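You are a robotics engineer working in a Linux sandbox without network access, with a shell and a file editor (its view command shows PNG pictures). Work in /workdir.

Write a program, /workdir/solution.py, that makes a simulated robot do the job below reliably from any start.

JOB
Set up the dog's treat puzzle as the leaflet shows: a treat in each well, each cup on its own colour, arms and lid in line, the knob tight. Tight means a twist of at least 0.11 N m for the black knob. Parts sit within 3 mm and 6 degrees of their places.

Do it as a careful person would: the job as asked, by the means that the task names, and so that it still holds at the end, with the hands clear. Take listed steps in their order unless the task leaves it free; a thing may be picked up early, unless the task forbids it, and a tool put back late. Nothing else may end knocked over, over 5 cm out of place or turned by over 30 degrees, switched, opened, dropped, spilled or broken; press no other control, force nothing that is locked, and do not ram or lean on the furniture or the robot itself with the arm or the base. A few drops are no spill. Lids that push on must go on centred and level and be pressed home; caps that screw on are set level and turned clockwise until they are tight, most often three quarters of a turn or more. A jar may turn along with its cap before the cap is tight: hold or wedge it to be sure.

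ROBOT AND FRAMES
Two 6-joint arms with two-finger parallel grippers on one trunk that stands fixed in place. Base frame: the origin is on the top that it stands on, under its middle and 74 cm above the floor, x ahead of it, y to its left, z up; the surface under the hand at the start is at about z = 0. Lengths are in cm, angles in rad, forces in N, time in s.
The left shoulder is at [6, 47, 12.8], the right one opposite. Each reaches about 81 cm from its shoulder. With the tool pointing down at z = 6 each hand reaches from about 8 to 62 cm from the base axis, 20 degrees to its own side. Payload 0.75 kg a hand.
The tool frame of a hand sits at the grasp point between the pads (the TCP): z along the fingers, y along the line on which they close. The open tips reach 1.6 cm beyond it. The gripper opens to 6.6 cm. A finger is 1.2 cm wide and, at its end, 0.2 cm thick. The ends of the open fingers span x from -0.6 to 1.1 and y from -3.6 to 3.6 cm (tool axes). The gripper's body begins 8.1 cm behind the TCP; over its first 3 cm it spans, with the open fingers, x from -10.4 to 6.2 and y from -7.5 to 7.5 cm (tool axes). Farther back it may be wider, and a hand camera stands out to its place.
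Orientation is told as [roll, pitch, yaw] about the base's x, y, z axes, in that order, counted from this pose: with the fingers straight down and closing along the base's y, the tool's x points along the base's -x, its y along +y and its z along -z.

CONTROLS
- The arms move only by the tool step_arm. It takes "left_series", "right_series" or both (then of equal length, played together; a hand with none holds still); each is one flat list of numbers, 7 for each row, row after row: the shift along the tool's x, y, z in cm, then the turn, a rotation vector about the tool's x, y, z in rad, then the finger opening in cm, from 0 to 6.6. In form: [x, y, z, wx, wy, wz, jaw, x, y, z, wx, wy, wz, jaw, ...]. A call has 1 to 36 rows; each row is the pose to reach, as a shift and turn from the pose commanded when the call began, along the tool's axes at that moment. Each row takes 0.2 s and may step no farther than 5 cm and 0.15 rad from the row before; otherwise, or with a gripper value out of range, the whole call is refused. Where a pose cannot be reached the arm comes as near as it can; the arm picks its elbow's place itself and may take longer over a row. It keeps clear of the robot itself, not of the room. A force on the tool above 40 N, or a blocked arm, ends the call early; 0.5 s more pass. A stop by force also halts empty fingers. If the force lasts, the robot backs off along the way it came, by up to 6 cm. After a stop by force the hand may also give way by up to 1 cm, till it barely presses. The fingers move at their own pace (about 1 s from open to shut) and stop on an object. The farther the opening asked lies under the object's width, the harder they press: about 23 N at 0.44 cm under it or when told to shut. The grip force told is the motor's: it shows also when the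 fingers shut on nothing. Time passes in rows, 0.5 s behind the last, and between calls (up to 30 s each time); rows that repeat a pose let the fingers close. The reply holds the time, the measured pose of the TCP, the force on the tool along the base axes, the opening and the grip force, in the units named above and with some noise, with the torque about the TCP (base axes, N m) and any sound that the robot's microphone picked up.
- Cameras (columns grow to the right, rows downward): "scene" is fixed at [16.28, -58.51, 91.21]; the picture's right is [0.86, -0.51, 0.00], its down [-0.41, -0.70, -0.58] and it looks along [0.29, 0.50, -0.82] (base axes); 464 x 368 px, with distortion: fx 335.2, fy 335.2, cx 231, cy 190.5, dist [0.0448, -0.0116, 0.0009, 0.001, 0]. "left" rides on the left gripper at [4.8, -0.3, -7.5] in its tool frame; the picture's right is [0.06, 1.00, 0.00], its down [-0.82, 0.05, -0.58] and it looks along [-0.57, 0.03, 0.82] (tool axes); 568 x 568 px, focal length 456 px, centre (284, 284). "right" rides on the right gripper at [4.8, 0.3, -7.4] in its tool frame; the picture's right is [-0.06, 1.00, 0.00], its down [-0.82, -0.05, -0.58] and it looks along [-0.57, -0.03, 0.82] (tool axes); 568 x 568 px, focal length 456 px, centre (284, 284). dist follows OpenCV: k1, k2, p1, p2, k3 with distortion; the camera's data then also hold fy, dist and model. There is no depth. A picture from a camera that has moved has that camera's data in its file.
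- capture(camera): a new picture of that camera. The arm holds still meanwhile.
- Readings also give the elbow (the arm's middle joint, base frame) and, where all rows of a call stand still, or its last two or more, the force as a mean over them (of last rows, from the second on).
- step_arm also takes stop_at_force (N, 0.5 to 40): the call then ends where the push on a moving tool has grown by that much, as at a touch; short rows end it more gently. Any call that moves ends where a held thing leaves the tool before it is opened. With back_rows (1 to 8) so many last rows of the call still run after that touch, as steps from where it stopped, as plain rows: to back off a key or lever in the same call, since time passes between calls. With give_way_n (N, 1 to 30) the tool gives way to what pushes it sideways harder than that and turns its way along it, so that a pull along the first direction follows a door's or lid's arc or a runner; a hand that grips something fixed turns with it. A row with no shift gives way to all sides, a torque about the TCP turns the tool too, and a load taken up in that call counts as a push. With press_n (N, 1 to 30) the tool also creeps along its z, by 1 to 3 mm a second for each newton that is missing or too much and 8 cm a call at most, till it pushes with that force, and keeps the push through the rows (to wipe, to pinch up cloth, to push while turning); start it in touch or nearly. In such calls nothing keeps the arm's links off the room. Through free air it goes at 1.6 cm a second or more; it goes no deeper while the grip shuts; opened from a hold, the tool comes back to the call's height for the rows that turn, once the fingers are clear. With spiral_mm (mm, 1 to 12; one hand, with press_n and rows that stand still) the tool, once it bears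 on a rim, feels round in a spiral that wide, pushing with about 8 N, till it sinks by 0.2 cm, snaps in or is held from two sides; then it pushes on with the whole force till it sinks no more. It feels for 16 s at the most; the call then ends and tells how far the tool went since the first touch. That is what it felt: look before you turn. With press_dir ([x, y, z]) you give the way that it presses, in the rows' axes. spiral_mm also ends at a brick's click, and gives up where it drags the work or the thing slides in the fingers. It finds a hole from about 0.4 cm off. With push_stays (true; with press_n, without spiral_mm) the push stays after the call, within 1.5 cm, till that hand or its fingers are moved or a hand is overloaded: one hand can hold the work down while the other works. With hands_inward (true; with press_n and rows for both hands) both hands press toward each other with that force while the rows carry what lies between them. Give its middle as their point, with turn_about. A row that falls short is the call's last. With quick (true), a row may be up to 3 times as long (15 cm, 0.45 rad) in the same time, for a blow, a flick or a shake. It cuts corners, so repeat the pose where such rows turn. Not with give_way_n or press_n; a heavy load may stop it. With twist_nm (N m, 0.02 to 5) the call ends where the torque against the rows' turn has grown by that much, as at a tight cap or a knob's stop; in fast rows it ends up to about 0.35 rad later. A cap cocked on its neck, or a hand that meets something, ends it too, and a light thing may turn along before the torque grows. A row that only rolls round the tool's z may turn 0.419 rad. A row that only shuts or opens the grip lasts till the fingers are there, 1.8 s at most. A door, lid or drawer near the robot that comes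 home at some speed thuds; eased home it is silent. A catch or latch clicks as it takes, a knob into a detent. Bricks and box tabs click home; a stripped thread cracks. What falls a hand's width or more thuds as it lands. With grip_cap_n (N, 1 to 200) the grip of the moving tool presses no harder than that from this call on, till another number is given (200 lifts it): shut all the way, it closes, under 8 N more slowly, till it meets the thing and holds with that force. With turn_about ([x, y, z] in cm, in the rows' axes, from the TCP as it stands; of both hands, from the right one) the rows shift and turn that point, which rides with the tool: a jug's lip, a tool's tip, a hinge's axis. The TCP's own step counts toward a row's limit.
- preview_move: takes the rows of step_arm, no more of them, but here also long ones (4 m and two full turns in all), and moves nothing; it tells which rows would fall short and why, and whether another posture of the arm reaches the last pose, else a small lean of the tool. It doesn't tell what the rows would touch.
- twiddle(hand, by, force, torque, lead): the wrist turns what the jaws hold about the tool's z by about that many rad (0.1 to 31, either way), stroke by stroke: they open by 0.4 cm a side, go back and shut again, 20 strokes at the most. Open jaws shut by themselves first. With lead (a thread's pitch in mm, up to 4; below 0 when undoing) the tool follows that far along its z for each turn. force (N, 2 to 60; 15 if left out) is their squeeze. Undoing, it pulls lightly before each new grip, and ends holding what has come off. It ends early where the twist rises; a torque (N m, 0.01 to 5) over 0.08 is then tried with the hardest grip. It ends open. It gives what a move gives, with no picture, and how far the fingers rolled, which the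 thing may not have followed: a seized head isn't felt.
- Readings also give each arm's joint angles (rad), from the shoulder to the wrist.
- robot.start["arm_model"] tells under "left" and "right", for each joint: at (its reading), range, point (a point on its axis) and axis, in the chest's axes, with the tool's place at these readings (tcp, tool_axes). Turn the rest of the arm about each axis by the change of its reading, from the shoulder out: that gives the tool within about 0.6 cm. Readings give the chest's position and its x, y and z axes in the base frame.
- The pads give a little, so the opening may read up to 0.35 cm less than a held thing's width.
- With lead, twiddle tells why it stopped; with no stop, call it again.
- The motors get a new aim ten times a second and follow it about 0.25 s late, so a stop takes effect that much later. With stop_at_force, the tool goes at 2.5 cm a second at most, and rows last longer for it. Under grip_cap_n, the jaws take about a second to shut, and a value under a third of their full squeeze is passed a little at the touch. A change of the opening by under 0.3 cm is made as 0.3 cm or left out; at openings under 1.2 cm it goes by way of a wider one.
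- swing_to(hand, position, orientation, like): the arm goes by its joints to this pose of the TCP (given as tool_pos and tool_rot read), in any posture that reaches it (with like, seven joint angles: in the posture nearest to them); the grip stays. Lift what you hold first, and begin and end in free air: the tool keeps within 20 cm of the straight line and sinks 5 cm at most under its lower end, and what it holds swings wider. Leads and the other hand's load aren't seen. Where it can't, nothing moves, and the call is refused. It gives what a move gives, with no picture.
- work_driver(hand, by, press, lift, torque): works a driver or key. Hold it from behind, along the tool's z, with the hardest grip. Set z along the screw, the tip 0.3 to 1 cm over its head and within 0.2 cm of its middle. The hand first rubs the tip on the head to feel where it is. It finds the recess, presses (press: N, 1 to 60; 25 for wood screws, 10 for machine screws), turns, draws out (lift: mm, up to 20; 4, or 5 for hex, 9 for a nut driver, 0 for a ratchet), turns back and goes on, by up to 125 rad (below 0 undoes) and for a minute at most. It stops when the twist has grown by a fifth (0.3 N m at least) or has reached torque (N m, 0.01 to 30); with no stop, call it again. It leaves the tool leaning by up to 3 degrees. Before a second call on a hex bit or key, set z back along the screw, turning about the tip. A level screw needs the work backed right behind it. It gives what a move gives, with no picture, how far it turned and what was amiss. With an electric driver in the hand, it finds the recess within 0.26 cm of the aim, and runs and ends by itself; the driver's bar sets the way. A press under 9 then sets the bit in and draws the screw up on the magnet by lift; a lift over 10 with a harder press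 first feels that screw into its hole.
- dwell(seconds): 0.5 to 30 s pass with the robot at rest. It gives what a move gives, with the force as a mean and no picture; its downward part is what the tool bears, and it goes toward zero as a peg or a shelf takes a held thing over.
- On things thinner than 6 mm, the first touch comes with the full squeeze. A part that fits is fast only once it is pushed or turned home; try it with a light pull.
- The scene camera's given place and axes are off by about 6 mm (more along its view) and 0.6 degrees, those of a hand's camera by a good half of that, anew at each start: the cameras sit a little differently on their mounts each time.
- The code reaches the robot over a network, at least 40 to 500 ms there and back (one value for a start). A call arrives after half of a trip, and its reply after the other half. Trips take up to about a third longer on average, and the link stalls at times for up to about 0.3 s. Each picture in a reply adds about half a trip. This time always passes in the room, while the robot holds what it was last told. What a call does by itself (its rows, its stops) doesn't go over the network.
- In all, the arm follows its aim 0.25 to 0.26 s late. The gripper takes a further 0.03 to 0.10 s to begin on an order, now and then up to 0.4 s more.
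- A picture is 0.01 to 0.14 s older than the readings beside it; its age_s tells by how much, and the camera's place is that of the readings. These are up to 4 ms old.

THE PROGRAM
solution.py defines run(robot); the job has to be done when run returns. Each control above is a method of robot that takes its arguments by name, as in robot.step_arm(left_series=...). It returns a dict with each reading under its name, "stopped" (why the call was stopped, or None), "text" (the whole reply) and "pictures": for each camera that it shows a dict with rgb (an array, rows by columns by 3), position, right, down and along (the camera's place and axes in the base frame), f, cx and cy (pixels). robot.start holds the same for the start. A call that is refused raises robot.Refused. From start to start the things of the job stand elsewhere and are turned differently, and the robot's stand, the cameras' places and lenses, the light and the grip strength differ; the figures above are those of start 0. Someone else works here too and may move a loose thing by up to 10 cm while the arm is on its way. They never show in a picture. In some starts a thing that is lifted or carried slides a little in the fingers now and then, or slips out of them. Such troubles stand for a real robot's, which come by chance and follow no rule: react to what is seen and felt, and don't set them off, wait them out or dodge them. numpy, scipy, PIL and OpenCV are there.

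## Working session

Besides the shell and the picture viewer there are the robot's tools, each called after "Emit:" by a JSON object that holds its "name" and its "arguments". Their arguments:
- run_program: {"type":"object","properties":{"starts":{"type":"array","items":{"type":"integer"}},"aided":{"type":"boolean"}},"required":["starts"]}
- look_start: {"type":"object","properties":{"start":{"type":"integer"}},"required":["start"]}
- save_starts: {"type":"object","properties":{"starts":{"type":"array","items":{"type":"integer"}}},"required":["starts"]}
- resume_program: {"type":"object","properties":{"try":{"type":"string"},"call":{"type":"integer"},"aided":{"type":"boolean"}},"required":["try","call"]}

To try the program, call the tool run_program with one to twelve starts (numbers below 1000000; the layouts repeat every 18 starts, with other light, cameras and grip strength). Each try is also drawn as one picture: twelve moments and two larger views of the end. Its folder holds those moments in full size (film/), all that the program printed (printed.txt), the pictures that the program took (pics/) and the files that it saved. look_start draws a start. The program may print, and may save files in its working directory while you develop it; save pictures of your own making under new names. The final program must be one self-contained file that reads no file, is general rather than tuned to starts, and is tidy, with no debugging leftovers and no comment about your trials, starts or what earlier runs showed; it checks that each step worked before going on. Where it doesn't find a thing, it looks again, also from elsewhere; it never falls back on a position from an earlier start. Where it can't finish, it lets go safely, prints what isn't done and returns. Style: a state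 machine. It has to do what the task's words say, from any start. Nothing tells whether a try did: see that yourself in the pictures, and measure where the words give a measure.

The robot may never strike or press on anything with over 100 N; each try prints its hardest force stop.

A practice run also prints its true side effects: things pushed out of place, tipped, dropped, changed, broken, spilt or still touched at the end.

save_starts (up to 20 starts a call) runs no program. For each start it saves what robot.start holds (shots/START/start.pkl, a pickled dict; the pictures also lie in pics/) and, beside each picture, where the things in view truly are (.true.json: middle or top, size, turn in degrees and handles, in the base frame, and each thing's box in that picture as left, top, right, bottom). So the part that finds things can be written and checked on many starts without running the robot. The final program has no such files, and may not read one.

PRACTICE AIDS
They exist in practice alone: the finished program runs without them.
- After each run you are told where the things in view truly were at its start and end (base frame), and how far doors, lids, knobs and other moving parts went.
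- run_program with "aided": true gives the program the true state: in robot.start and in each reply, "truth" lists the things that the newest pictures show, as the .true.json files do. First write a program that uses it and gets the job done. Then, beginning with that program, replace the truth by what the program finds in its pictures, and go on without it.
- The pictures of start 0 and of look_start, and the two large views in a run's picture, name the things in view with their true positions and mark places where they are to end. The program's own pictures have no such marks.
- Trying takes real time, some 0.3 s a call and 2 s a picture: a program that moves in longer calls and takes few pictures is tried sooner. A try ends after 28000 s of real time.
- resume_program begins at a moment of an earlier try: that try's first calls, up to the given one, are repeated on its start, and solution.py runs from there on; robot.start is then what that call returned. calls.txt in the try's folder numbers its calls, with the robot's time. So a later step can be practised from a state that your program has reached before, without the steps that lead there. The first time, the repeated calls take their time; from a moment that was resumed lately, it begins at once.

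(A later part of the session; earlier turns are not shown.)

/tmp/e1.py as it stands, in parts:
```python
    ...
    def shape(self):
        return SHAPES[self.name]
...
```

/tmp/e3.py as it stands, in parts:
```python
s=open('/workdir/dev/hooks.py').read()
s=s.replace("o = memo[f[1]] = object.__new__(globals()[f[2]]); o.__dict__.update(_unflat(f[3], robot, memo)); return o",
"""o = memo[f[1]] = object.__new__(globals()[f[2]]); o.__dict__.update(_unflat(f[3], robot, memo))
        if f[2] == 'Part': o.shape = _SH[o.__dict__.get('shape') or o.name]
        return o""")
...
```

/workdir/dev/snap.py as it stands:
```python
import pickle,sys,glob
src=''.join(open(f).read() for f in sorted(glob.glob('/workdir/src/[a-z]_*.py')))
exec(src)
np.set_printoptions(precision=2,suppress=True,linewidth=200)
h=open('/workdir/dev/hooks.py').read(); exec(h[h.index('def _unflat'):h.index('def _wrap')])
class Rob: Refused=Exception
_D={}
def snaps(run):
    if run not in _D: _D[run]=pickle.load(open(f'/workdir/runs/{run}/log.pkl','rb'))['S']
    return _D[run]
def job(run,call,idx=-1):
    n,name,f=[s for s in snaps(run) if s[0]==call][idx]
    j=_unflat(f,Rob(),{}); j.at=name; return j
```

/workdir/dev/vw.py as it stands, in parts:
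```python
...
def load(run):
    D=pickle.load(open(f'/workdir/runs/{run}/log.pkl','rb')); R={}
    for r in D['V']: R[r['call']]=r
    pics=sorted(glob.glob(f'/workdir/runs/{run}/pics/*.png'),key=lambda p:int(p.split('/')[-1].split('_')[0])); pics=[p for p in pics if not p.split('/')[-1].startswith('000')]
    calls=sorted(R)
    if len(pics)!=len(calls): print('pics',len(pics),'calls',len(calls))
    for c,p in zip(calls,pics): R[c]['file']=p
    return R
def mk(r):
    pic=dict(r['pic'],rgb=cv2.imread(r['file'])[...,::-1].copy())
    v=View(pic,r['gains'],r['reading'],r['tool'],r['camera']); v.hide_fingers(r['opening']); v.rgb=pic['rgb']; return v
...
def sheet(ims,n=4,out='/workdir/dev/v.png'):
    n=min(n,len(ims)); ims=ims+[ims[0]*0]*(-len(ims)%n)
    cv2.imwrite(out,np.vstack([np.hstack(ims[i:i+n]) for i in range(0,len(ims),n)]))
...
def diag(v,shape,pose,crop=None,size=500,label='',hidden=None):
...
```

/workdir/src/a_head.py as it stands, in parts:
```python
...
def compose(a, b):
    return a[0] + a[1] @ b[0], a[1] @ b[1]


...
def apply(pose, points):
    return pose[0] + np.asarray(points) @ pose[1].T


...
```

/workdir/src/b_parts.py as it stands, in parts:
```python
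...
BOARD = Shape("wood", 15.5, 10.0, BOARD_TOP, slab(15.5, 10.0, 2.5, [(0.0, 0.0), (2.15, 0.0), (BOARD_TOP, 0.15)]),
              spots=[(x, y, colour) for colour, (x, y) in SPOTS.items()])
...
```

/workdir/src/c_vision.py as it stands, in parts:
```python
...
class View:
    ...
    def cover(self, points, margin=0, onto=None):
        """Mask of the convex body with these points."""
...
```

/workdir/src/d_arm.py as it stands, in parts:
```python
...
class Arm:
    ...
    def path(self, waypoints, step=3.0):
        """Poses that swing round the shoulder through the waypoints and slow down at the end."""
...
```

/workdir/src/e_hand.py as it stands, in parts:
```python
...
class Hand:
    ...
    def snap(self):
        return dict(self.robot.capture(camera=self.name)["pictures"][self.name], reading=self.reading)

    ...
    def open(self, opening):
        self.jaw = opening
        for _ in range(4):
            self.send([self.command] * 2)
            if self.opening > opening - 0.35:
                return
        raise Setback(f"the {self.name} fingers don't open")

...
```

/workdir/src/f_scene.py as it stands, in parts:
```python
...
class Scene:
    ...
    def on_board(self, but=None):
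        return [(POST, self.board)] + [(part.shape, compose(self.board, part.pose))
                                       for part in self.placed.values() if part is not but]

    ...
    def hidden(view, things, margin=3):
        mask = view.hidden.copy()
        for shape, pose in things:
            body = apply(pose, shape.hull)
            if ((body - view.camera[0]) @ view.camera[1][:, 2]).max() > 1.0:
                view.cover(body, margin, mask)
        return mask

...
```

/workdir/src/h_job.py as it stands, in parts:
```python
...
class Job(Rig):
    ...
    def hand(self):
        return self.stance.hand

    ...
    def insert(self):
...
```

Emit:
{"name": "run_program", "arguments": {"starts": [120,121,122,123,124,125,126,127,128,129,130,131]}}

```text
start 120: the program ran to its end; ended at 965 s after 610 calls; force stops 0; side effects: none; picture: runs/035_start120/film.png
truly, at the start (base frame, cm): puzzle board middle [34.2, 5.2, 5.2], turned -168.0 degrees; red puzzle cup middle [27.8, -19.7, 1.9], turned 135.0 degrees; yellow puzzle cup middle [63.7, -20.0, 1.9], turned 83.0 degrees; blue puzzle cup middle [17.5, -26.0, 1.9], turned -173.0 degrees; green puzzle cup middle [24.9, -39.7, 1.9], turned 69.0 degrees; white spacer middle [27.3, 56.1, 0.5], turned 22.0 degrees; orange puzzle arm middle [40.6, 34.3, 1.2], turned -66.0 degrees; teal puzzle arm middle [16.3, 27.9, 1.2], turned -143.0 degrees; purple puzzle lid middle [65.4, 40.2, 0.6], turned -170.0 degrees; round dog treat middle [40.0, -18.5, 1.2], turned -86.0 degrees; round dog treat middle [40.1, -23.7, 1.2], turned -86.0 degrees; round dog treat middle [40.5, -28.8, 1.2], turned -86.0 degrees; round dog treat middle [40.6, -34.4, 1.2], turned -86.0 degrees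; round dog treat middle [45.5, -17.7, 1.2], turned -86.0 degrees; round dog treat middle [45.4, -23.4, 1.2], turned -86.0 degrees; round dog treat middle [46.2, -28.7, 1.2], turned -86.0 degrees
truly, at the end (base frame, cm): puzzle board middle [34.2, 5.2, 5.2], turned -168.0 degrees; red puzzle cup middle [44.2, 13.7, 4.2], turned 135.0 degrees; yellow puzzle cup middle [21.6, 8.9, 4.2], turned 87.0 degrees; blue puzzle cup middle [24.2, -3.1, 4.2], turned -166.0 degrees; green puzzle cup middle [46.7, 1.6, 4.2], turned -173.0 degrees; white spacer middle [34.2, 5.3, 2.8], turned -62.0 degrees; orange puzzle arm middle [34.2, 5.2, 4.4], turned 12.0 degrees; teal puzzle arm middle [34.2, 5.2, 6.7], turned -168.0 degrees; purple puzzle lid middle [34.2, 5.2, 8.4], turned -169.0 degrees; black knob middle [34.2, 5.2, 10.5], turned 102.0 degrees; steel treat tray middle [43.1, -26.2, 0.5], turned -86.0 degrees
[165] the teal arm isn't where it was
[610] The puzzle is set up.
calls 610 robot time 964.9 real 1794

start 121: the program ran to its end; ended at 1098 s after 679 calls; force stops 0; side effects: none; picture: runs/035_start121/film.png
truly, at the start (base frame, cm): puzzle board middle [36.8, 1.0, 5.2], turned 69.0 degrees; red puzzle cup middle [21.2, -42.3, 1.9], turned 91.0 degrees; yellow puzzle cup middle [11.5, -30.8, 1.9], turned 113.0 degrees; blue puzzle cup middle [20.8, -32.2, 1.9], turned -178.0 degrees; green puzzle cup middle [29.0, -29.7, 1.9], turned -70.0 degrees; white spacer middle [40.6, 23.7, 0.5], turned -66.0 degrees; orange puzzle arm middle [13.8, 26.0, 1.2], turned 54.0 degrees; teal puzzle arm middle [37.8, 35.5, 1.2], turned 33.0 degrees; purple puzzle lid middle [26.4, 54.9, 0.6], turned -177.0 degrees; round dog treat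 middle [40.5, -24.6, 1.2], turned -90.0 degrees; round dog treat middle [40.2, -29.8, 1.2], turned -90.0 degrees; round dog treat middle [40.2, -34.9, 1.2], turned -90.0 degrees; round dog treat middle [40.0, -40.6, 1.2], turned -90.0 degrees; round dog treat middle [46.0, -24.1, 1.2], turned -90.0 degrees; round dog treat middle [45.5, -29.9, 1.2], turned -90.0 degrees; round dog treat middle [46.0, -35.2, 1.2], turned -90.0 degrees
truly, at the end (base frame, cm): puzzle board middle [36.8, 1.0, 5.2], turned 69.0 degrees; red puzzle cup middle [38.6, -11.9, 4.2], turned 151.0 degrees; yellow puzzle cup middle [46.6, 9.6, 4.2], turned 20.0 degrees; blue puzzle cup middle [35.1, 13.9, 4.2], turned -115.0 degrees; green puzzle cup middle [26.9, -7.5, 4.2], turned -45.0 degrees; orange puzzle arm middle [36.8, 1.0, 4.4], turned 70.0 degrees; teal puzzle arm middle [36.8, 1.0, 6.7], turned -111.0 degrees; purple puzzle lid middle [36.8, 1.0, 8.4], turned 70.0 degrees; black knob middle [36.8, 1.0, 10.5], turned 145.0 degrees; steel treat tray middle [43.0, -32.5, 0.5], turned -90.0 degrees; dog treat tin middle [65.0, -54.0, 6.5], turned -115.0 degrees
[679] The puzzle is set up.
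calls 679 robot time 1097.8 real 2681

start 122: the program ran to its end; ended at 937 s after 623 calls; force stops 0; side effects: none; picture: runs/035_start122/film.png
truly, at the start (base frame, cm): puzzle board middle [27.9, 9.5, 5.2], turned 165.0 degrees; red puzzle cup middle [52.6, -41.2, 1.9], turned 12.0 degrees; yellow puzzle cup middle [22.1, -18.4, 1.9], turned 96.0 degrees; blue puzzle cup middle [53.2, -24.2, 1.9], turned 107.0 degrees; green puzzle cup middle [31.5, -45.1, 1.9], turned 129.0 degrees; white spacer middle [54.9, 46.1, 0.5], turned 85.0 degrees; orange puzzle arm middle [31.9, 35.2, 1.2], turned -108.0 degrees; teal puzzle arm middle [26.0, 59.7, 1.2], turned -91.0 degrees; purple puzzle lid middle [45.9, 38.9, 0.6], turned -90.0 degrees; round dog treat middle [38.2, -14.4, 1.2], turned -94.0 degrees; round dog treat middle [37.6, -19.6, 1.2], turned -94.0 degrees; round dog treat middle [37.3, -24.7, 1.2], turned -94.0 degrees; round dog treat middle [36.7, -30.3, 1.2], turned -94.0 degrees; round dog treat middle [43.8, -14.3, 1.2], turned -94.0 degrees; round dog treat middle [42.9, -20.1, 1.2], turned -94.0 degrees; round dog treat middle [43.0, -25.4, 1.2], turned -94.0 degrees
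truly, at the end (base frame, cm): puzzle board middle [27.9, 9.5, 5.2], turned 165.0 degrees; red puzzle cup middle [40.7, 12.7, 4.2], turned 148.0 degrees; yellow puzzle cup middle [18.5, 18.4, 4.2], turned 105.0 degrees; blue puzzle cup middle [15.2, 6.3, 4.2], turned 145.0 degrees; green puzzle cup middle [37.5, 0.6, 4.2], turned -149.0 degrees; white spacer middle [28.0, 9.5, 2.8], turned 17.0 degrees; orange puzzle arm middle [28.0, 9.5, 4.4], turned -14.0 degrees; teal puzzle arm middle [28.0, 9.5, 6.7], turned 165.0 degrees; purple puzzle lid middle [28.0, 9.5, 8.4], turned 166.0 degrees; black knob middle [27.9, 9.5, 10.5], turned -66.0 degrees; steel treat tray middle [40.2, -22.5, 0.5], turned -94.0 degrees
[52] the spacer has moved
[623] The puzzle is set up.
calls 623 robot time 936.6 real 1849

start 123: the program ran to its end; ended at 838 s after 597 calls; force stops 0; side effects: none; picture: runs/035_start123/film.png
truly, at the start (base frame, cm): puzzle board middle [28.1, -5.9, 5.2], turned 149.0 degrees; blue puzzle cup middle [23.7, -50.8, 1.9], turned 67.0 degrees; green puzzle cup middle [19.1, -37.6, 1.9], turned -78.0 degrees; white spacer middle [43.6, 15.1, 0.5], turned -1.0 degrees; orange puzzle arm middle [45.9, 24.5, 1.2], turned 9.0 degrees; teal puzzle arm middle [24.8, 20.8, 1.2], turned -78.0 degrees; purple puzzle lid middle [42.0, 46.4, 0.6], turned 121.0 degrees; round dog treat middle [49.4, -33.3, 1.2], turned -103.0 degrees; round dog treat middle [47.9, -38.3, 1.2], turned -103.0 degrees; round dog treat middle [46.9, -43.3, 1.2], turned -103.0 degrees; round dog treat middle [45.4, -48.7, 1.2], turned -103.0 degrees; round dog treat middle [54.9, -34.1, 1.2], turned -103.0 degrees; round dog treat middle [53.2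, -39.6, 1.2], turned -103.0 degrees; round dog treat middle [52.4, -44.8, 1.2], turned -103.0 degrees; round dog treat middle [51.1, -50.4, 1.2], turned -103.0 degrees; black knob middle [28.8, 35.9, 1.4], turned -104.0 degrees
truly, at the end (base frame, cm): puzzle board middle [28.1, -6.0, 5.2], turned 149.0 degrees; red puzzle cup middle [41.2, -6.5, 4.2], turned -58.0 degrees; yellow puzzle cup middle [21.4, 5.1, 4.2], turned 110.0 degrees; blue puzzle cup middle [15.1, -5.6, 4.2], turned 147.0 degrees; green puzzle cup middle [34.9, -17.1, 4.2], turned -52.0 degrees; orange puzzle arm middle [28.1, -6.0, 4.4], turned -31.0 degrees; teal puzzle arm middle [28.1, -6.0, 6.7], turned -31.0 degrees; purple puzzle lid middle [28.1, -6.0, 8.4], turned 149.0 degrees; black knob middle [28.1, -6.0, 10.5], turned -156.0 degrees; steel treat tray middle [50.1, -41.6, 0.5], turned -103.0 degrees
[597] The puzzle is set up.
calls 597 robot time 838.1 real 1790

start 124: the program ran to its end; ended at 1030 s after 672 calls; force stops 0; side effects: none; picture: runs/035_start124/film.png
truly, at the start (base frame, cm): puzzle board middle [28.2, 2.3, 5.2], turned -88.0 degrees; red puzzle cup middle [58.5, -27.8, 1.9], turned -1.0 degrees; yellow puzzle cup middle [46.2, -2.2, 1.9], turned 173.0 degrees; blue puzzle cup middle [38.1, -53.2, 1.9], turned -146.0 degrees; green puzzle cup middle [19.2, -32.8, 1.9], turned 19.0 degrees; white spacer middle [27.1, 54.1, 0.5], turned -21.0 degrees; orange puzzle arm middle [37.8, 47.0, 1.2], turned 93.0 degrees; teal puzzle arm middle [16.5, 31.0, 1.2], turned 11.0 degrees; purple puzzle lid middle [51.7, 31.1, 0.6], turned -172.0 degrees; round dog treat middle [41.1, -23.6, 1.2], turned -112.0 degrees; round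 dog treat middle [38.8, -28.3, 1.2], turned -112.0 degrees; round dog treat middle [37.0, -33.0, 1.2], turned -112.0 degrees; round dog treat middle [34.6, -38.1, 1.2], turned -112.0 degrees; round dog treat middle [46.4, -25.2, 1.2], turned -112.0 degrees; round dog treat middle [43.8, -30.4, 1.2], turned -112.0 degrees; round dog treat middle [42.2, -35.4, 1.2], turned -112.0 degrees
truly, at the end (base frame, cm): puzzle board middle [28.2, 2.3, 5.2], turned -88.0 degrees; red puzzle cup middle [21.5, 13.6, 4.2], turned 9.0 degrees; yellow puzzle cup middle [22.3, -9.3, 4.2], turned -169.0 degrees; blue puzzle cup middle [34.7, -9.0, 4.2], turned -38.0 degrees; green puzzle cup middle [34.1, 14.0, 4.2], turned 60.0 degrees; orange puzzle arm middle [28.2, 2.3, 4.4], turned 92.0 degrees; teal puzzle arm middle [28.2, 2.3, 6.7], turned -88.0 degrees; purple puzzle lid middle [28.2, 2.2, 8.4], turned 92.0 degrees; black knob middle [28.2, 2.3, 10.5], turned 136.0 degrees; steel treat tray middle [40.4, -31.8, 0.5], turned -112.0 degrees
[105] the board isn't where it was
[117] the board isn't where it was
[146] the board isn't where it was
[672] The puzzle is set up.
calls 672 robot time 1030.4 real 1978

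start 125: the program ran to its end; ended at 857 s after 562 calls; force stops 0; side effects: none; picture: runs/035_start125/film.png
truly, at the start (base frame, cm): puzzle board middle [20.4, -2.2, 5.2], turned 76.0 degrees; red puzzle cup middle [19.5, -24.8, 1.9], turned 111.0 degrees; yellow puzzle cup middle [46.4, -9.4, 1.9], turned 25.0 degrees; blue puzzle cup middle [64.8, -27.7, 1.9], turned -171.0 degrees; green puzzle cup middle [28.5, -38.9, 1.9], turned -76.0 degrees; white spacer middle [29.3, 38.1, 0.5], turned 114.0 degrees; orange puzzle arm middle [41.5, 13.1, 1.2], turned -124.0 degrees; teal puzzle arm middle [35.0, 25.2, 1.2], turned -179.0 degrees; purple puzzle lid middle [53.6, 33.8, 0.6], turned -103.0 degrees; round dog treat middle [40.7, -26.6, 1.2], turned -86.0 degrees; round dog treat middle [40.8, -31.8, 1.2], turned -86.0 degrees; round dog treat middle [41.2, -36.9, 1.2], turned -86.0 degrees; round dog treat middle [41.4, -42.5, 1.2], turned -86.0 degrees; round dog treat middle [46.1, -25.7, 1.2], turned -86.0 degrees; round dog treat middle [46.1, -31.5, 1.2], turned -86.0 degrees; round dog treat middle [47.0, -36.7, 1.2], turned -86.0 degrees
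truly, at the end (base frame, cm): puzzle board middle [20.4, -2.2, 5.2], turned 76.0 degrees; red puzzle cup middle [23.7, -14.8, 4.2], turned 128.0 degrees; yellow puzzle cup middle [29.0, 7.5, 4.2], turned 4.0 degrees; blue puzzle cup middle [17.0, 10.4, 4.2], turned -96.0 degrees; green puzzle cup middle [11.6, -11.9, 4.2], turned -31.0 degrees; orange puzzle arm middle [20.4, -2.2, 4.4], turned -104.0 degrees; teal puzzle arm middle [20.4, -2.2, 6.7], turned 76.0 degrees; purple puzzle lid middle [20.4, -2.2, 8.4], turned 77.0 degrees; black knob middle [20.4, -2.2, 10.5], turned -74.0 degrees; steel treat tray middle [43.8, -34.3, 0.5], turned -86.0 degrees
[562] The puzzle is set up.
calls 562 robot time 856.6 real 1788

start 126: the program ran to its end; ended at 1135 s after 765 calls; force stops 0; side effects: none; picture: runs/035_start126/film.png
truly, at the start (base frame, cm): puzzle board middle [39.9, -3.3, 5.2], turned -89.0 degrees; red puzzle cup middle [18.7, -11.1, 1.9], turned 32.0 degrees; yellow puzzle cup middle [70.4, -34.1, 1.9], turned 169.0 degrees; green puzzle cup middle [31.0, -28.9, 1.9], turned -37.0 degrees; white spacer middle [25.1, 37.0, 0.5], turned -103.0 degrees; orange puzzle arm middle [21.5, 20.1, 1.2], turned 86.0 degrees; teal puzzle arm middle [32.5, 25.7, 1.2], turned -122.0 degrees; purple puzzle lid middle [51.6, 37.0, 0.6], turned 64.0 degrees; round dog treat middle [43.4, -28.4, 1.2], turned -87.0 degrees; round dog treat middle [43.3, -33.7, 1.2], turned -87.0 degrees; round dog treat middle [43.7, -38.8, 1.2], turned -87.0 degrees; round dog treat middle [43.8, -44.4, 1.2], turned -87.0 degrees; round dog treat middle [48.8, -27.7, 1.2], turned -87.0 degrees; round dog treat middle [48.7, -33.4, 1.2],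 turned -87.0 degrees; round dog treat middle [49.4, -38.7, 1.2], turned -87.0 degrees; round dog treat middle [49.7, -44.4, 1.2], turned -87.0 degrees
truly, at the end (base frame, cm): puzzle board middle [39.8, -3.5, 5.2], turned -89.0 degrees; red puzzle cup middle [33.5, 8.0, 4.2], turned 55.0 degrees; yellow puzzle cup middle [33.8, -14.9, 4.2], turned -153.0 degrees; blue puzzle cup middle [46.2, -14.8, 4.2], turned -146.0 degrees; green puzzle cup middle [46.0, 8.2, 4.2], turned -25.0 degrees; orange puzzle arm middle [39.9, -3.5, 4.4], turned 91.0 degrees; teal puzzle arm middle [39.9, -3.5, 6.7], turned -89.0 degrees; purple puzzle lid middle [39.8, -3.4, 8.4], turned -89.0 degrees; black knob middle [39.8, -3.5, 10.5], turned 123.0 degrees; steel treat tray middle [46.3, -36.2, 0.5], turned -87.0 degrees
[176] the board isn't where it was
[182] the board isn't where it was
[227] the teal arm doesn't go down
[236] the board isn't where it was
[272] the board isn't where it was
[281] the board isn't where it was
[765] The puzzle is set up.
calls 765 robot time 1134.6 real 2293

start 127: the program ran to its end; ended at 1006 s after 599 calls; force stops 0; side effects: none; picture: runs/035_start127/film.png
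truly, at the start (base frame, cm): puzzle board middle [31.6, -3.6, 5.2], turned 136.0 degrees; red puzzle cup middle [46.5, -60.6, 1.9], turned 146.0 degrees; yellow puzzle cup middle [22.0, -40.0, 1.9], turned -116.0 degrees; blue puzzle cup middle [25.5, -48.5, 1.9], turned 99.0 degrees; green puzzle cup middle [34.1, -29.5, 1.9], turned -80.0 degrees; white spacer middle [36.1, 48.1, 0.5], turned -139.0 degrees; orange puzzle arm middle [43.0, 23.0, 1.2], turned -90.0 degrees; teal puzzle arm middle [30.8, 19.7, 1.2], turned 173.0 degrees; purple puzzle lid middle [17.1, 32.5, 0.6], turned -124.0 degrees; round dog treat middle [43.5, -28.1, 1.2], turned -90.0 degrees; round dog treat middle [43.2, -33.4, 1.2], turned -90.0 degrees; round dog treat middle [43.2, -38.5, 1.2], turned -90.0 degrees; round dog treat middle [43.0, -44.1, 1.2], turned -90.0 degrees; round dog treat middle [49.0, -27.7, 1.2], turned -90.0 degrees; round dog treat middle [48.6, -33.5, 1.2], turned -90.0 degrees; round dog treat middle [49.0, -38.7, 1.2], turned -90.0 degrees
truly, at the end (base frame, cm): puzzle board middle [31.6, -3.6, 5.2], turned 136.0 degrees; yellow puzzle cup middle [27.5, 8.8, 4.2], turned 168.0 degrees; blue puzzle cup middle [19.0, 0.0, 4.2], turned 149.0 degrees; green puzzle cup middle [35.5, -16.0, 4.2], turned -88.0 degrees; orange puzzle arm middle [31.6, -3.5, 4.4], turned -44.0 degrees; teal puzzle arm middle [31.6, -3.5, 6.7], turned 136.0 degrees; purple puzzle lid middle [31.6, -3.5, 8.4], turned -47.0 degrees; black knob middle [31.6, -3.6, 10.5], turned 132.0 degrees; steel treat tray middle [46.0, -36.1, 0.5], turned -90.0 degrees
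[599] The puzzle is set up.
calls 599 robot time 1006.3 real 2112

start 128: the program ran to its end; ended at 1170 s after 625 calls; force stops 0; side effects: none; picture: runs/035_start128/film.png
truly, at the start (base frame, cm): puzzle board middle [35.0, 0.0, 5.2], turned -90.0 degrees; red puzzle cup middle [24.0, -53.9, 1.9], turned 122.0 degrees; yellow puzzle cup middle [13.1, -9.9, 1.9], turned -77.0 degrees; blue puzzle cup middle [20.2, -17.9, 1.9], turned 120.0 degrees; green puzzle cup middle [30.2, -21.0, 1.9], turned 87.0 degrees; white spacer middle [50.2, 32.7, 0.5], turned -5.0 degrees; orange puzzle arm middle [42.5, 26.6, 1.2], turned -85.0 degrees; teal puzzle arm middle [25.9, 25.2, 1.2], turned 162.0 degrees; purple puzzle lid middle [20.7, 44.0, 0.6], turned 54.0 degrees; round dog treat middle [40.5, -24.6, 1.2], turned -90.0 degrees; round dog treat middle [40.2, -29.8, 1.2], turned -90.0 degrees; round dog treat middle [40.2, -34.9, 1.2], turned -90.0 degrees; round dog treat middle [40.0, -40.6, 1.2], turned -90.0 degrees; round dog treat middle [46.0, -24.1, 1.2], turned -90.0 degrees; round dog treat middle [45.5, -29.9, 1.2], turned -90.0 degrees; round dog treat middle [46.0, -35.2, 1.2], turned -90.0 degrees
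truly, at the end (base frame, cm): puzzle board middle [35.0, 0.0, 5.2], turned -90.0 degrees; red puzzle cup middle [28.7, 11.5, 4.2], turned -117.0 degrees; yellow puzzle cup middle [28.8, -11.5, 4.2], turned -84.0 degrees; blue puzzle cup middle [41.2, -11.5, 4.2], turned 56.0 degrees; green puzzle cup middle [41.3, 11.5, 4.2], turned 180.0 degrees; orange puzzle arm middle [35.0, 0.0, 4.4], turned -90.0 degrees; teal puzzle arm middle [35.0, 0.0, 6.7], turned 90.0 degrees; purple puzzle lid middle [35.0, 0.0, 8.4], turned -90.0 degrees; black knob middle [35.0, 0.0, 10.5], turned 123.0 degrees; steel treat tray middle [43.0, -32.5, 0.5], turned -90.0 degrees; dog treat tin middle [65.0, -54.0, 6.5], turned -115.0 degrees
[625] The puzzle is set up.
calls 625 robot time 1169.6 real 2280

start 129: the program ran to its end; ended at 898 s after 628 calls; force stops 0; side effects: none; picture: runs/035_start129/film.png
truly, at the start (base frame, cm): puzzle board middle [34.5, -8.6, 5.2], turned 12.0 degrees; red puzzle cup middle [38.1, -58.4, 1.9], turned -63.0 degrees; yellow puzzle cup middle [17.8, -29.2, 1.9], turned 107.0 degrees; blue puzzle cup middle [29.7, -35.3, 1.9], turned 124.0 degrees; green puzzle cup middle [27.9, -47.2, 1.9], turned 128.0 degrees; white spacer middle [55.1, 26.5, 0.5], turned 4.0 degrees; orange puzzle arm middle [43.4, 16.5, 1.2], turned 16.0 degrees; teal puzzle arm middle [20.6, 24.1, 1.2], turned 68.0 degrees; purple puzzle lid middle [48.5, 46.4, 0.6], turned 155.0 degrees; round dog treat middle [44.8, -28.9, 1.2], turned -89.0 degrees; round dog treat middle [44.6, -34.1, 1.2], turned -89.0 degrees; round dog treat middle [44.7, -39.3, 1.2], turned -89.0 degrees; round dog treat middle [44.6, -44.9, 1.2], turned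 -89.0 degrees; round dog treat middle [50.3, -28.4, 1.2], turned -89.0 degrees; round dog treat middle [49.9, -34.2, 1.2], turned -89.0 degrees; round dog treat middle [50.5, -39.4, 1.2], turned -89.0 degrees
truly, at the end (base frame, cm): puzzle board middle [34.5, -8.6, 5.2], turned 12.0 degrees; red puzzle cup middle [24.6, -17.0, 4.2], turned 15.0 degrees; yellow puzzle cup middle [47.0, -12.2, 4.2], turned 43.0 degrees; blue puzzle cup middle [44.5, -0.1, 4.2], turned 148.0 degrees; green puzzle cup middle [22.0, -5.0, 4.2], turned -101.0 degrees; white spacer middle [34.5, -8.5, 2.8], turned -50.0 degrees; orange puzzle arm middle [34.5, -8.5, 4.4], turned -169.0 degrees; teal puzzle arm middle [34.5, -8.5, 6.7], turned 11.0 degrees; purple puzzle lid middle [34.5, -8.5, 8.4], turned 11.0 degrees; round dog treat middle [22.0, -4.9, 3.1], turned -118.0 degrees; round dog treat middle [44.5, -0.1, 3.1], turned -54.0 degrees; round dog treat middle [47.0, -12.3, 3.1], turned -103.0 degrees; round dog treat middle [24.6, -17.1, 3.1], turned -33.0 degrees; black knob middle [34.5, -8.6, 10.5], turned -165.0 degrees; steel treat tray middle [47.4, -36.8, 0.5], turned -89.0 degrees
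[198] the teal arm isn't where it was
[628] The puzzle is set up.
calls 628 robot time 897.8 real 1800

start 130: the program ran to its end; ended at 1036 s after 690 calls; force stops 0; side effects: none; picture: runs/035_start130/film.png
truly, at the start (base frame, cm): puzzle board middle [34.2, -3.1, 5.2], turned 5.0 degrees; red puzzle cup middle [34.6, -54.2, 1.9], turned 28.0 degrees; yellow puzzle cup middle [27.9, -24.0, 1.9], turned -69.0 degrees; blue puzzle cup middle [57.6, -29.8, 1.9], turned -129.0 degrees; green puzzle cup middle [15.4, -34.1, 1.9], turned -140.0 degrees; orange puzzle arm middle [30.3, 18.6, 1.2], turned -97.0 degrees; purple puzzle lid middle [50.8, 37.5, 0.6], turned 121.0 degrees; round dog treat middle [39.0, -28.4, 1.2], turned -82.0 degrees; round dog treat middle [39.4, -33.6, 1.2], turned -82.0 degrees; round dog treat middle [40.2, -38.7, 1.2], turned -82.0 degrees; round dog treat middle [40.8, -44.3, 1.2], turned -82.0 degrees; round dog treat middle [44.3, -27.2, 1.2], turned -82.0 degrees; round dog treat middle [44.7, -33.0, 1.2], turned -82.0 degrees; round dog treat middle [45.9, -38.1, 1.2], turned -82.0 degrees; round dog treat middle [46.6, -43.8, 1.2], turned -82.0 degrees; black knob middle [35.3, 33.2, 1.4], turned -78.0 degrees
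truly, at the end (base frame, cm): puzzle board middle [34.1, -3.2, 5.2], turned 5.0 degrees; red puzzle cup middle [23.2, -10.4, 4.2], turned 108.0 degrees; yellow puzzle cup middle [46.0, -8.4, 4.2], turned -24.0 degrees; blue puzzle cup middle [45.0, 4.0, 4.2], turned -26.0 degrees; green puzzle cup middle [22.1, 2.0, 4.2], turned -78.0 degrees; orange puzzle arm middle [34.1, -3.2, 4.4], turned 3.0 degrees; teal puzzle arm middle [34.2, -3.3, 6.7], turned 3.0 degrees; purple puzzle lid middle [34.1, -3.3, 8.4], turned -175.0 degrees; black knob middle [34.1, -3.2, 10.5], turned -134.0 degrees; steel treat tray middle [42.6, -35.9, 0.5], turned -82.0 degrees; dog treat tin middle [65.0, -54.0, 6.5], turned -115.0 degrees
[237] the left hand was stopped: stopped in row 7 (left hand): the held thing left the tool; the commanded pose is now the measured one
[545] the right hand was stopped: stopped in row 3 (right hand): the held thing left the tool; the commanded pose is now the measured one
[612] the left hand was stopped: stopped in row 5 (left hand): the held thing left the tool; the commanded pose is now the measured one
[690] The puzzle is set up.
calls 690 robot time 1036.4 real 1986

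start 131: the program ran to its end; ended at 1033 s after 666 calls; force stops 0; side effects: none; picture: runs/035_start131/film.png
truly, at the start (base frame, cm): puzzle board middle [35.0, 7.5, 5.2], turned 20.0 degrees; red puzzle cup middle [33.2, -24.6, 1.9], turned 100.0 degrees; yellow puzzle cup middle [40.4, -43.5, 1.9], turned 161.0 degrees; blue puzzle cup middle [34.2, -32.2, 1.9], turned 92.0 degrees; green puzzle cup middle [20.3, -16.0, 1.9], turned 171.0 degrees; white spacer middle [44.3, 49.7, 0.5], turned 171.0 degrees; orange puzzle arm middle [39.7, 36.7, 1.2], turned 118.0 degrees; teal puzzle arm middle [22.4, 31.4, 1.2], turned 144.0 degrees; purple puzzle lid middle [51.8, 33.5, 0.6], turned -95.0 degrees; round dog treat middle [45.5, -14.6, 1.2], turned -90.0 degrees; round dog treat middle [45.2, -19.8, 1.2], turned -90.0 degrees; round dog treat middle [45.2, -24.9, 1.2], turned -90.0 degrees; round dog treat middle [45.0, -30.6, 1.2], turned -90.0 degrees; round dog treat middle [51.0, -14.1, 1.2], turned -90.0 degrees; round dog treat middle [50.5, -19.9, 1.2], turned -90.0 degrees; round dog treat middle [51.0, -25.2, 1.2], turned -90.0 degrees
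truly, at the end (base frame, cm): puzzle board middle [35.0, 7.4, 5.2], turned 20.0 degrees; red puzzle cup middle [26.2, -2.2, 4.2], turned 111.0 degrees; yellow puzzle cup middle [47.9, 5.4, 4.2], turned -139.0 degrees; green puzzle cup middle [22.0, 9.4, 4.2], turned 135.0 degrees; white spacer middle [34.9, 7.4, 2.8], turned 111.0 degrees; orange puzzle arm middle [34.9, 7.4, 4.4], turned -160.0 degrees; teal puzzle arm middle [35.0, 7.4, 6.7], turned -160.0 degrees; purple puzzle lid middle [35.0, 7.4, 8.4], turned 19.0 degrees; black knob middle [35.0, 7.4, 10.5], turned -98.0 degrees
[587] the left hand was stopped: stopped in row 3 (left hand): the held thing left the tool; the commanded pose is now the measured one
[666] The puzzle is set up.
calls 666 robot time 1032.8 real 2021
```

```bash
cd /workdir; awk '$1>=98 && $1<=120' runs/035_start124/log.txt | cut -c1-170; echo; grep -h "FAIL" runs/035_start126/log.txt | cut -c1-170
```

```text
  98   load seen 0.69 match 0.99 d [-0. -0.  0.] [ 0.1 -0.1 -0. ] at [ 0.28 -0.01  1.96] open 4.75
  98   board left FAIL seen 0.08 match 0.54 tw [-0.01 -0.   -0.  ] [ 0.  0. -0.] slack 1000.000 strain 1 [28.84  2.29] -88.0
 100   load seen 0.69 match 0.98 d [ 0.01  0.   -0.01] [-0.   0.1 -0. ] at [ 0.3  -0.01  1.94] open 4.75
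 100   board left FAIL seen 0.15 match 0.73 tw [-0.02  0.06 -0.03] [-0.1 -0.1  0.2] slack 0.067 strain 1 [28.84  2.29] -88.0
 102   load seen 0.69 match 1.00 d [-0.01  0.    0.02] [ 0.  -0.1  0.1] at [ 0.28 -0.01  1.96] open 4.75
 102   board left OK seen 0.13 match 0.77 tw [ 0.08 -0.07 -0.01] [0.1 0.1 0.3] slack 0.039 strain 2 [28.86  2.26] -87.9
 103 LOWER  left yaw -1.54 tilt 0.00 along 0.0 cost 0.11 spot None
 104     nudge z 11.60 miss [ 0.09  0.01 -0.12] ang 0.3 
 105   load seen 0.70 match 1.00 d [-0. -0. -0.] [ 0.  0. -0.] at [ 0.28 -0.01  1.96] open 4.75
 105   board left FAIL seen 0.10 match 0.58 tw [-0.09  0.08 -0.01] [-0.  -0.1 -0.2] slack 0.047 strain 2 [28.86  2.26] -87.9
 105 PRINT the board isn't where it was
 105 RECOVER  
 106 CARRY  
 109   load seen 0.70 match 0.99 d [-0.  0.  0.] [-0. -0. -0.] at [ 0.28 -0.01  1.96] open 4.75
 109   board left FAIL seen 0.09 match 0.55 tw [-0.02 -0.03 -0.02] [-0.   0.  -0.1] slack 0.104 strain 2 [28.86  2.26] -87.9
 111   load seen 0.70 match 0.98 d [ 0.01  0.   -0.01] [0.  0.1 0. ] at [ 0.29 -0.01  1.94] open 4.75
 111   board left FAIL seen 0.15 match 0.73 tw [-0.03  0.05 -0.05] [-0.1 -0.1  0. ] slack 0.067 strain 2 [28.86  2.26] -87.9
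 113   load seen 0.70 match 1.00 d [-0.01 -0.    0.01] [ 0.  -0.1  0. ] at [ 0.28 -0.01  1.96] open 4.75
 113   board left FAIL seen 0.11 match 0.61 tw [0.9  0.25 0.34] [2.  0.9 1.3] slack 0.105 strain 2 [28.86  2.26] -87.9
 115   load seen 0.70 match 0.97 d [ 0.  0. -0.] [-0.1  0.1 -0.1] at [ 0.28 -0.01  1.96] open 4.75
 115   board left OK seen 0.30 match 0.87 tw [ 0.1   0.15 -0.04] [-0.1  0.4 -0.1] slack 0.014 strain 6 [28.85  2.34] -87.9
 115 LOWER  left yaw -1.53 tilt 0.00 along 0.0 cost 0.11 spot None
 116     nudge z 11.60 miss [-0.02  0.07 -0.21] ang 0.3 
 117   load seen 0.70 match 0.99 d [-0.   -0.02 -0.  ] [ 0.1 -0.1  0.1] at [ 0.28 -0.03  1.96] open 4.75
 117   board left FAIL seen 0.10 match 0.68 tw [-0.1   0.07 -0.02] [-0.  -0.  -0.2] slack 0.039 strain 6 [28.85  2.34] -87.9
 117 PRINT the board isn't where it was
 117 RECOVER  
 118 SET_ASIDE  
 118 CARRY  

  13   board left FAIL None  strain -1 [0. 0.] 0.0
  13   board left FAIL None  strain -1 [0. 0.] 0.0
  13   board left FAIL None  strain -1 [0. 0.] 0.0
  91   board left FAIL seen 0.09 match 0.66 tw [ 0.06  0.06 -0.01] [-0.  -0.  -0.1] slack 0.083 strain 0 [39.57 -4.35] -89.3
  96   board left FAIL seen 0.08 match 0.73 tw [ 0.09 -0.59  0.19] [-0.4  0.1  0.2] slack 0.090 strain 2 [39.63 -3.24] -89.4
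 176   board left FAIL seen 0.13 match 0.48 tw [ 0.16 -0.67  0.26] [-0.4  0.1  0.4] slack 0.073 strain 2 [39.59 -3.25] -89.6
 182   board left FAIL seen 0.13 match 0.48 tw [ 0.1  -0.52  0.21] [-0.3  0.1  0.3] slack 0.070 strain 1 [39.59 -3.23] -89.5
 209   board left FAIL seen 0.07 match 0.74 tw [-0.01  0.   -0.  ] [0. 0. 0.] slack 0.099 strain 1 [39.59 -3.23] -89.5
 236   board left FAIL seen 0.09 match 0.61 tw [ 0.03 -0.35  0.18] [-0.3  0.1  0. ] slack 0.106 strain 32 [39.64 -3.68] -89.1
 272   board left FAIL seen 0.09 match 0.62 tw [-0.06  0.08 -0.  ] [ 0.1 -0.  -0.1] slack 0.604 strain 13 [39.63 -3.38] -89.4
 281   board left FAIL seen 0.09 match 0.66 tw [-0.08  0.05 -0.04] [ 0.  0. -0.] slack 0.087 strain 3 [39.65 -3.3 ] -89.4
 310   board left FAIL seen 0.07 match 0.74 tw [-0.05  0.06 -0.02] [0.1 0.  0.1] slack 0.099 strain 3 [39.65 -3.3 ] -89.4
```

```bash
cd /workdir && cat > dev/t1.py <<'EOF'
import sys; sys.path.insert(0,'/workdir/dev')
from vw import load,mk,diag,sheet,draw
exec(open('/workdir/dev/snap.py').read())
ims=[]
for run,calls in (('035_start124',(98,105,113,117)),('035_start126',(91,176,236,272))):
    R=load(run)
    for c in calls:
        n=max(s[0] for s in snaps(run) if s[0]<c); j=job(run,n)
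        v=mk(R[c]); hand=[h for h in j.hands if h.name==R[c]['hand']][0]
        if hand.load: v.cover(apply(compose(v.tool,hand.load.pose),hand.load.shape.hull),4,v.hidden)
        hid=j.scene.hidden(v,j.scene.on_board())
        ims.append(diag(v,BOARD,j.scene.board,None,450,run[-3:]+' %d'%c,hid))
sheet(ims,4)
EOF
python3 dev/t1.py
```

```text
(no output)
```

View /workdir/dev/v.png

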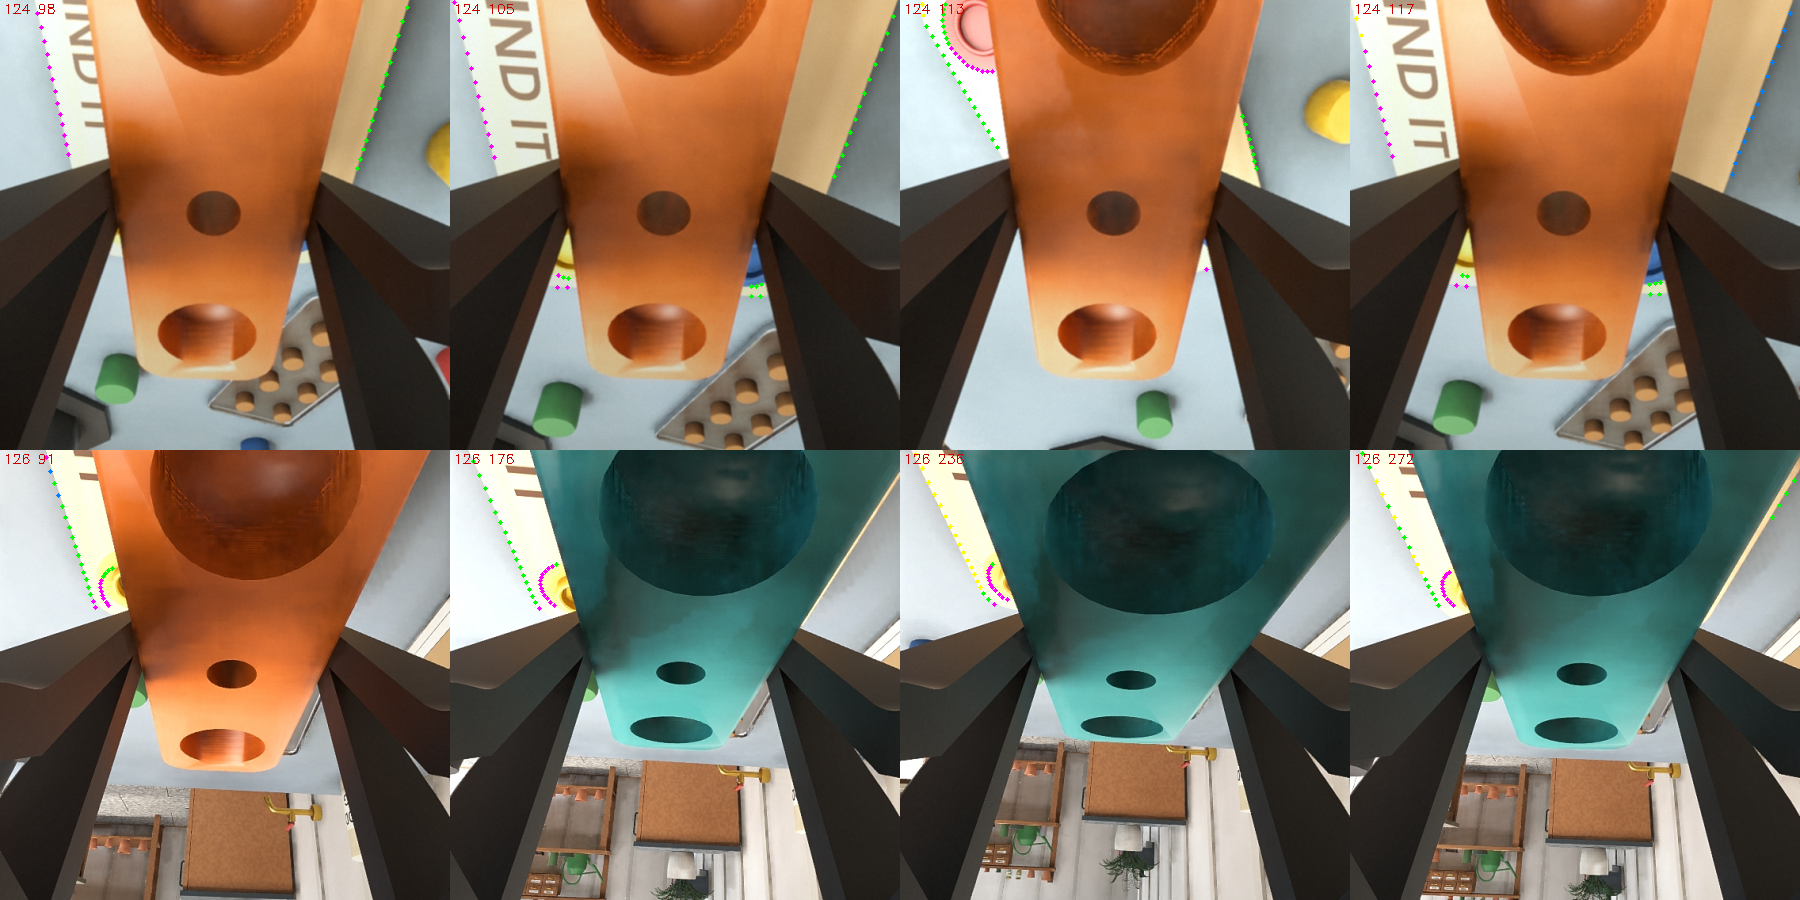

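```bash
cd /workdir && awk '$1>=168 && $1<=300' runs/035_start126/log.txt | grep -v "  load\|inspect\|refit" | cut -c1-160
```

```text
 168     nudge z 0.46 miss [-0.06 -0.04  0.04] ang 0.3 
 168   settle n=2 [-0.06 -0.04  0.04] bias [  4. -14.  -7.   5.  11.  -8.]
 169   jaw (20.0,) 4.76 calls 1 tips 0.13
 171 CARRY  
 174   board left OK seen 0.07 match 1.00 tw [-0.04  0.16 -0.02] [0.1 0.  0.2] slack 0.081 strain 2 [39.59 -3.25] -89.6
 174 LOWER  left yaw -1.56 tilt 0.48 along 0.0 cost 0.15 spot None
 175     nudge z 11.60 miss [-0.01  0.21 -0.11] ang 0.4 
 176   board left FAIL seen 0.13 match 0.48 tw [ 0.16 -0.67  0.26] [-0.4  0.1  0.4] slack 0.073 strain 2 [39.59 -3.25] -89.6
 176 PRINT the board isn't where it was
 176 RECOVER  
 177 CARRY  
 180   board left OK seen 0.08 match 1.00 tw [0.03 0.13 0.03] [-0.   0.1  0.3] slack 0.076 strain 1 [39.59 -3.23] -89.5
 180 LOWER  left yaw -1.56 tilt 0.48 along 0.0 cost 0.15 spot None
 181     nudge z 11.60 miss [-0.03  0.12  0.13] ang 0.2 
 182   board left FAIL seen 0.13 match 0.48 tw [ 0.1  -0.52  0.21] [-0.3  0.1  0.3] slack 0.070 strain 1 [39.59 -3.23] -89.5
 182 PRINT the board isn't where it was
 182 RECOVER  
 183 SET_ASIDE  
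 183 CARRY  
 187 LOWER  left yaw 0.00 tilt 0.48 along 0.0 cost 0.00 spot [28. 47.  0.]
 188     nudge z 2.30 miss [-0.12  0.18 -0.06] ang 0.7 
 190     nudge z 1.45 miss [-0.06 -0.01 -0.06] ang 0.6 
 190   settle n=1 [-0.06 -0.01 -0.06] bias [ 10. -22. -15.   4.  18.   5.]
 190 INSERT  
 191     nudge z -0.10 miss [-0.15 -0.01 -0.01] ang 0.5 T
 191 RELEASE  
 192   jaw (6.1,) 6.08 calls 1 tips 0.11
 193 PLAN  
 193 APPROACH  left yaw -0.00 tilt 0.48 along 0.0 cost 0.00 spot None
 196 GRASP  
 197     nudge z 3.44 miss [-0.02  0.17  0.15] ang 0.7 
 199     nudge z 2.74 miss [-0.02  0.03  0.  ] ang 0.2 
 199   settle n=1 [-0.02  0.03  0.  ] bias [  6. -19. -15.   5.  17.  -5.]
 200     nudge z 0.94 miss [-0.2   0.06  0.  ] ang 0.4 
 201     nudge z 0.34 miss [-0.11  0.08  0.  ] ang 0.3 
 202     nudge z 0.34 miss [-0.1  -0.04  0.08] ang 0.9 
 202   settle n=2 [-0.1  -0.04  0.08] bias [  6. -26. -11.  -6.  21.   6.]
 203   jaw (20.0,) 4.76 calls 1 tips -0.07
 205 CARRY  
 209   board left FAIL seen 0.07 match 0.74 tw [-0.01  0.   -0.  ] [0. 0. 0.] slack 0.099 strain 1 [39.59 -3.23] -89.5
 211   board left OK seen 0.31 match 1.00 tw [ 0.1  -0.08  0.1 ] [0.1 0.4 0.1] slack 0.026 strain 1 [39.59 -3.25] -89.5
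 212 LOWER  left yaw -1.56 tilt 0.48 along 0.0 cost 0.15 spot None
 213     nudge z 11.60 miss [-0.14  0.04  0.04] ang 0.4 
 214   board left OK seen 0.08 match 0.78 tw [ 0.13 -0.48  0.21] [-0.3  0.1  0.4] slack 0.068 strain 0 [39.57 -4.14] -89.3
 215     nudge z 10.75 miss [-0.06 -0.2  -0.25] ang 0.3 
 216     nudge z 10.75 miss [-0.1  -0.01 -0.21] ang 0.4 
 217     nudge z 10.75 miss [-0.03  0.11 -0.23] ang 0.3 
 218     nudge z 10.75 miss [ 0.11 -0.06 -0.13] ang 0.5 
 219     nudge z 10.75 miss [ 0.17 -0.03 -0.15] ang 0.7 
 220     nudge z 10.75 miss [-0.03  0.15 -0.22] ang 0.5 
 221     nudge z 10.75 miss [ 0.1   0.11 -0.2 ] ang 0.4 
 222     nudge z 10.75 miss [ 0.03 -0.07 -0.09] ang 0.4 
 222   settle n=8 [ 0.03 -0.07 -0.09] bias [ 1. -5. -5. -2.  1.  1.]
 222 INSERT  
 223     nudge z 9.50 miss [-0.16  0.26 -0.74] ang 0.9 T
 224     nudge z 9.20 miss [-0.17  0.32 -1.01] ang 1.3 T
 225    TEXT step_arm the left tool went since the first touch: [0.47, -0.22, -0.06]
 225   spiral
 226     nudge z 9.00 miss [-0.08 -0.12 -1.14] ang 1.7 T
 227 PRINT the teal arm doesn't go down
 227 RECOVER  
 228 CARRY  
 231   board left OK seen 0.04 match 0.92 tw [-0.01 -0.    0.  ] [0.  0.  0.1] slack 1000.000 strain 0 [39.57 -4.14] -89.3
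 233   board left OK seen 0.34 match 0.80 tw [ 0.08  0.21 -0.2 ] [ 0.6 -0.   0.3] slack 0.044 strain 32 [39.64 -3.68] -89.1
 234 LOWER  left yaw -1.56 tilt 0.48 along 0.0 cost 0.14 spot None
 235     nudge z 11.60 miss [-0.08 -0.07  0.16] ang 0.3 
 236   board left FAIL seen 0.09 match 0.61 tw [ 0.03 -0.35  0.18] [-0.3  0.1  0. ] slack 0.106 strain 32 [39.64 -3.68] -89.1
 236 PRINT the board isn't where it was
 236 RECOVER  
 237 SET_ASIDE  
 237 CARRY  
 241 LOWER  left yaw 0.00 tilt 0.48 along 0.0 cost 0.00 spot [28. 47.  0.]
 242     nudge z 2.30 miss [-0.23  0.21 -0.21] ang 1.9 
 244     nudge z 1.45 miss [0.36 0.06 0.38] ang 0.9 
 245     nudge z 1.45 miss [ 0.15 -0.2   0.29] ang 0.9 
 246     nudge z 1.45 miss [ 0.02 -0.32  0.22] ang 1.2 
 247     nudge z 1.45 miss [-0.09  0.09  0.17] ang 0.8 
 247   settle n=4 [-0.09  0.09  0.17] bias [0. 0. 0. 1. 0. 4.]
 247 INSERT  
 248     nudge z -0.10 miss [ 0.04  0.08 -0.02] ang 0.6 T
 248 RELEASE  
 249   jaw (6.1,) 5.84 calls 1 tips -0.09
 250 PLAN  
 250 APPROACH  left yaw -0.01 tilt 0.48 along 0.0 cost 0.00 spot None
 253 GRASP  
 254     nudge z 3.43 miss [-0.01  0.34  0.11] ang 1.1 
 256     nudge z 2.71 miss [-0.06  0.01 -0.07] ang 0.4 
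 256   settle n=1 [-0.06  0.01 -0.07] bias [ -4.  -2.  -7.  23.   2. -29.]
 257     nudge z 0.91 miss [-0.13  0.16  0.06] ang 0.7 
 258     nudge z 0.31 miss [-0.09  0.12 -0.07] ang 0.5 
 259     nudge z 0.31 miss [0.14 0.04 0.18] ang 0.6 
 260     nudge z 0.31 miss [-0.03  0.02  0.11] ang 1.3 
 260   settle n=3 [-0.03  0.02  0.11] bias [ -4.  -6.  -6.  29.   7. -34.]
 261   jaw (20.0,) 4.76 calls 1 tips -0.05
 263 CARRY  
 267   board left OK seen 0.05 match 1.00 tw [-0.1   0.29 -0.1 ] [ 0.2 -0.  -0.4] slack 0.220 strain 5 [39.59 -3.62] -89.2
 269   board left OK seen 0.33 match 1.00 tw [0.17 0.29 0.13] [ 0.2  0.3 -0.2] slack 0.025 strain 13 [39.63 -3.38] -89.4
 270 LOWER  left yaw -1.55 tilt 0.48 along 0.0 cost 0.14 spot None
 271     nudge z 11.60 miss [-0.15  0.1  -0.03] ang 0.4 
 272   board left FAIL seen 0.09 match 0.62 tw [-0.06  0.08 -0.  ] [ 0.1 -0.  -0.1] slack 0.604 strain 13 [39.63 -3.38] -89.4
 272 PRINT the board isn't where it was
 272 RECOVER  
 273 CARRY  
 276   board left OK seen 0.05 match 1.00 tw [ 0.02  0.03 -0.01] [ 0. -0. -0.] slack 0.221 strain 0 [39.64 -3.37] -89.3
 278   board left OK seen 0.32 match 1.00 tw [0.12 0.06 0.09] [ 0.2  0.3 -0. ] slack 0.025 strain 3 [39.65 -3.3 ] -89.4
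 279 LOWER  left yaw -1.56 tilt 0.48 along 0.0 cost 0.14 spot None
 280     nudge z 11.60 miss [-0.04 -0.03  0.  ] ang 0.3 
 281   board left FAIL seen 0.09 match 0.66 tw [-0.08  0.05 -0.04] [ 0.  0. -0.] slack 0.087 strain 3 [39.65 -3.3 ] -89.4
 281 PRINT the board isn't where it was
 281 RECOVER  
 282 SET_ASIDE  
 282 CARRY  
 286 LOWER  left yaw 0.00 tilt 0.48 along 0.0 cost 0.00 spot [28. 47.  0.]
 287     nudge z 2.30 miss [-0.1   0.33 -0.12] ang 1.1 
 289     nudge z 1.45 miss [-0.09  0.02 -0.04] ang 0.3 
 289   settle n=1 [-0.09  0.02 -0.04] bias [-13.  -4.  -6.  27.  -1. -37.]
 289 INSERT  
 290     nudge z -0.10 miss [-0.04  0.11 -0.03] ang 0.4 T
 290 RELEASE  
 291   jaw (6.1,) 6.08 calls 1 tips 0.03
 292 PLAN  
 292 APPROACH  left yaw -0.00 tilt 0.48 along 0.0 cost 0.00 spot None
 295 GRASP  
 296     nudge z 3.37 miss [ 0.33 -0.17  0.4 ] ang 1.3 
 298     nudge z 2.71 miss [0.07 0.1  0.14] ang 0.7 
 298   settle n=1 [0.07 0.1  0.14] bias [  1.  -5.  -6.   8.   3. -12.]
 299     nudge z 0.91 miss [-0.04  0.08 -0.03] ang 0.4 
 300     nudge z 0.31 miss [-0.03  0.16 -0.07] ang 0.3 
```

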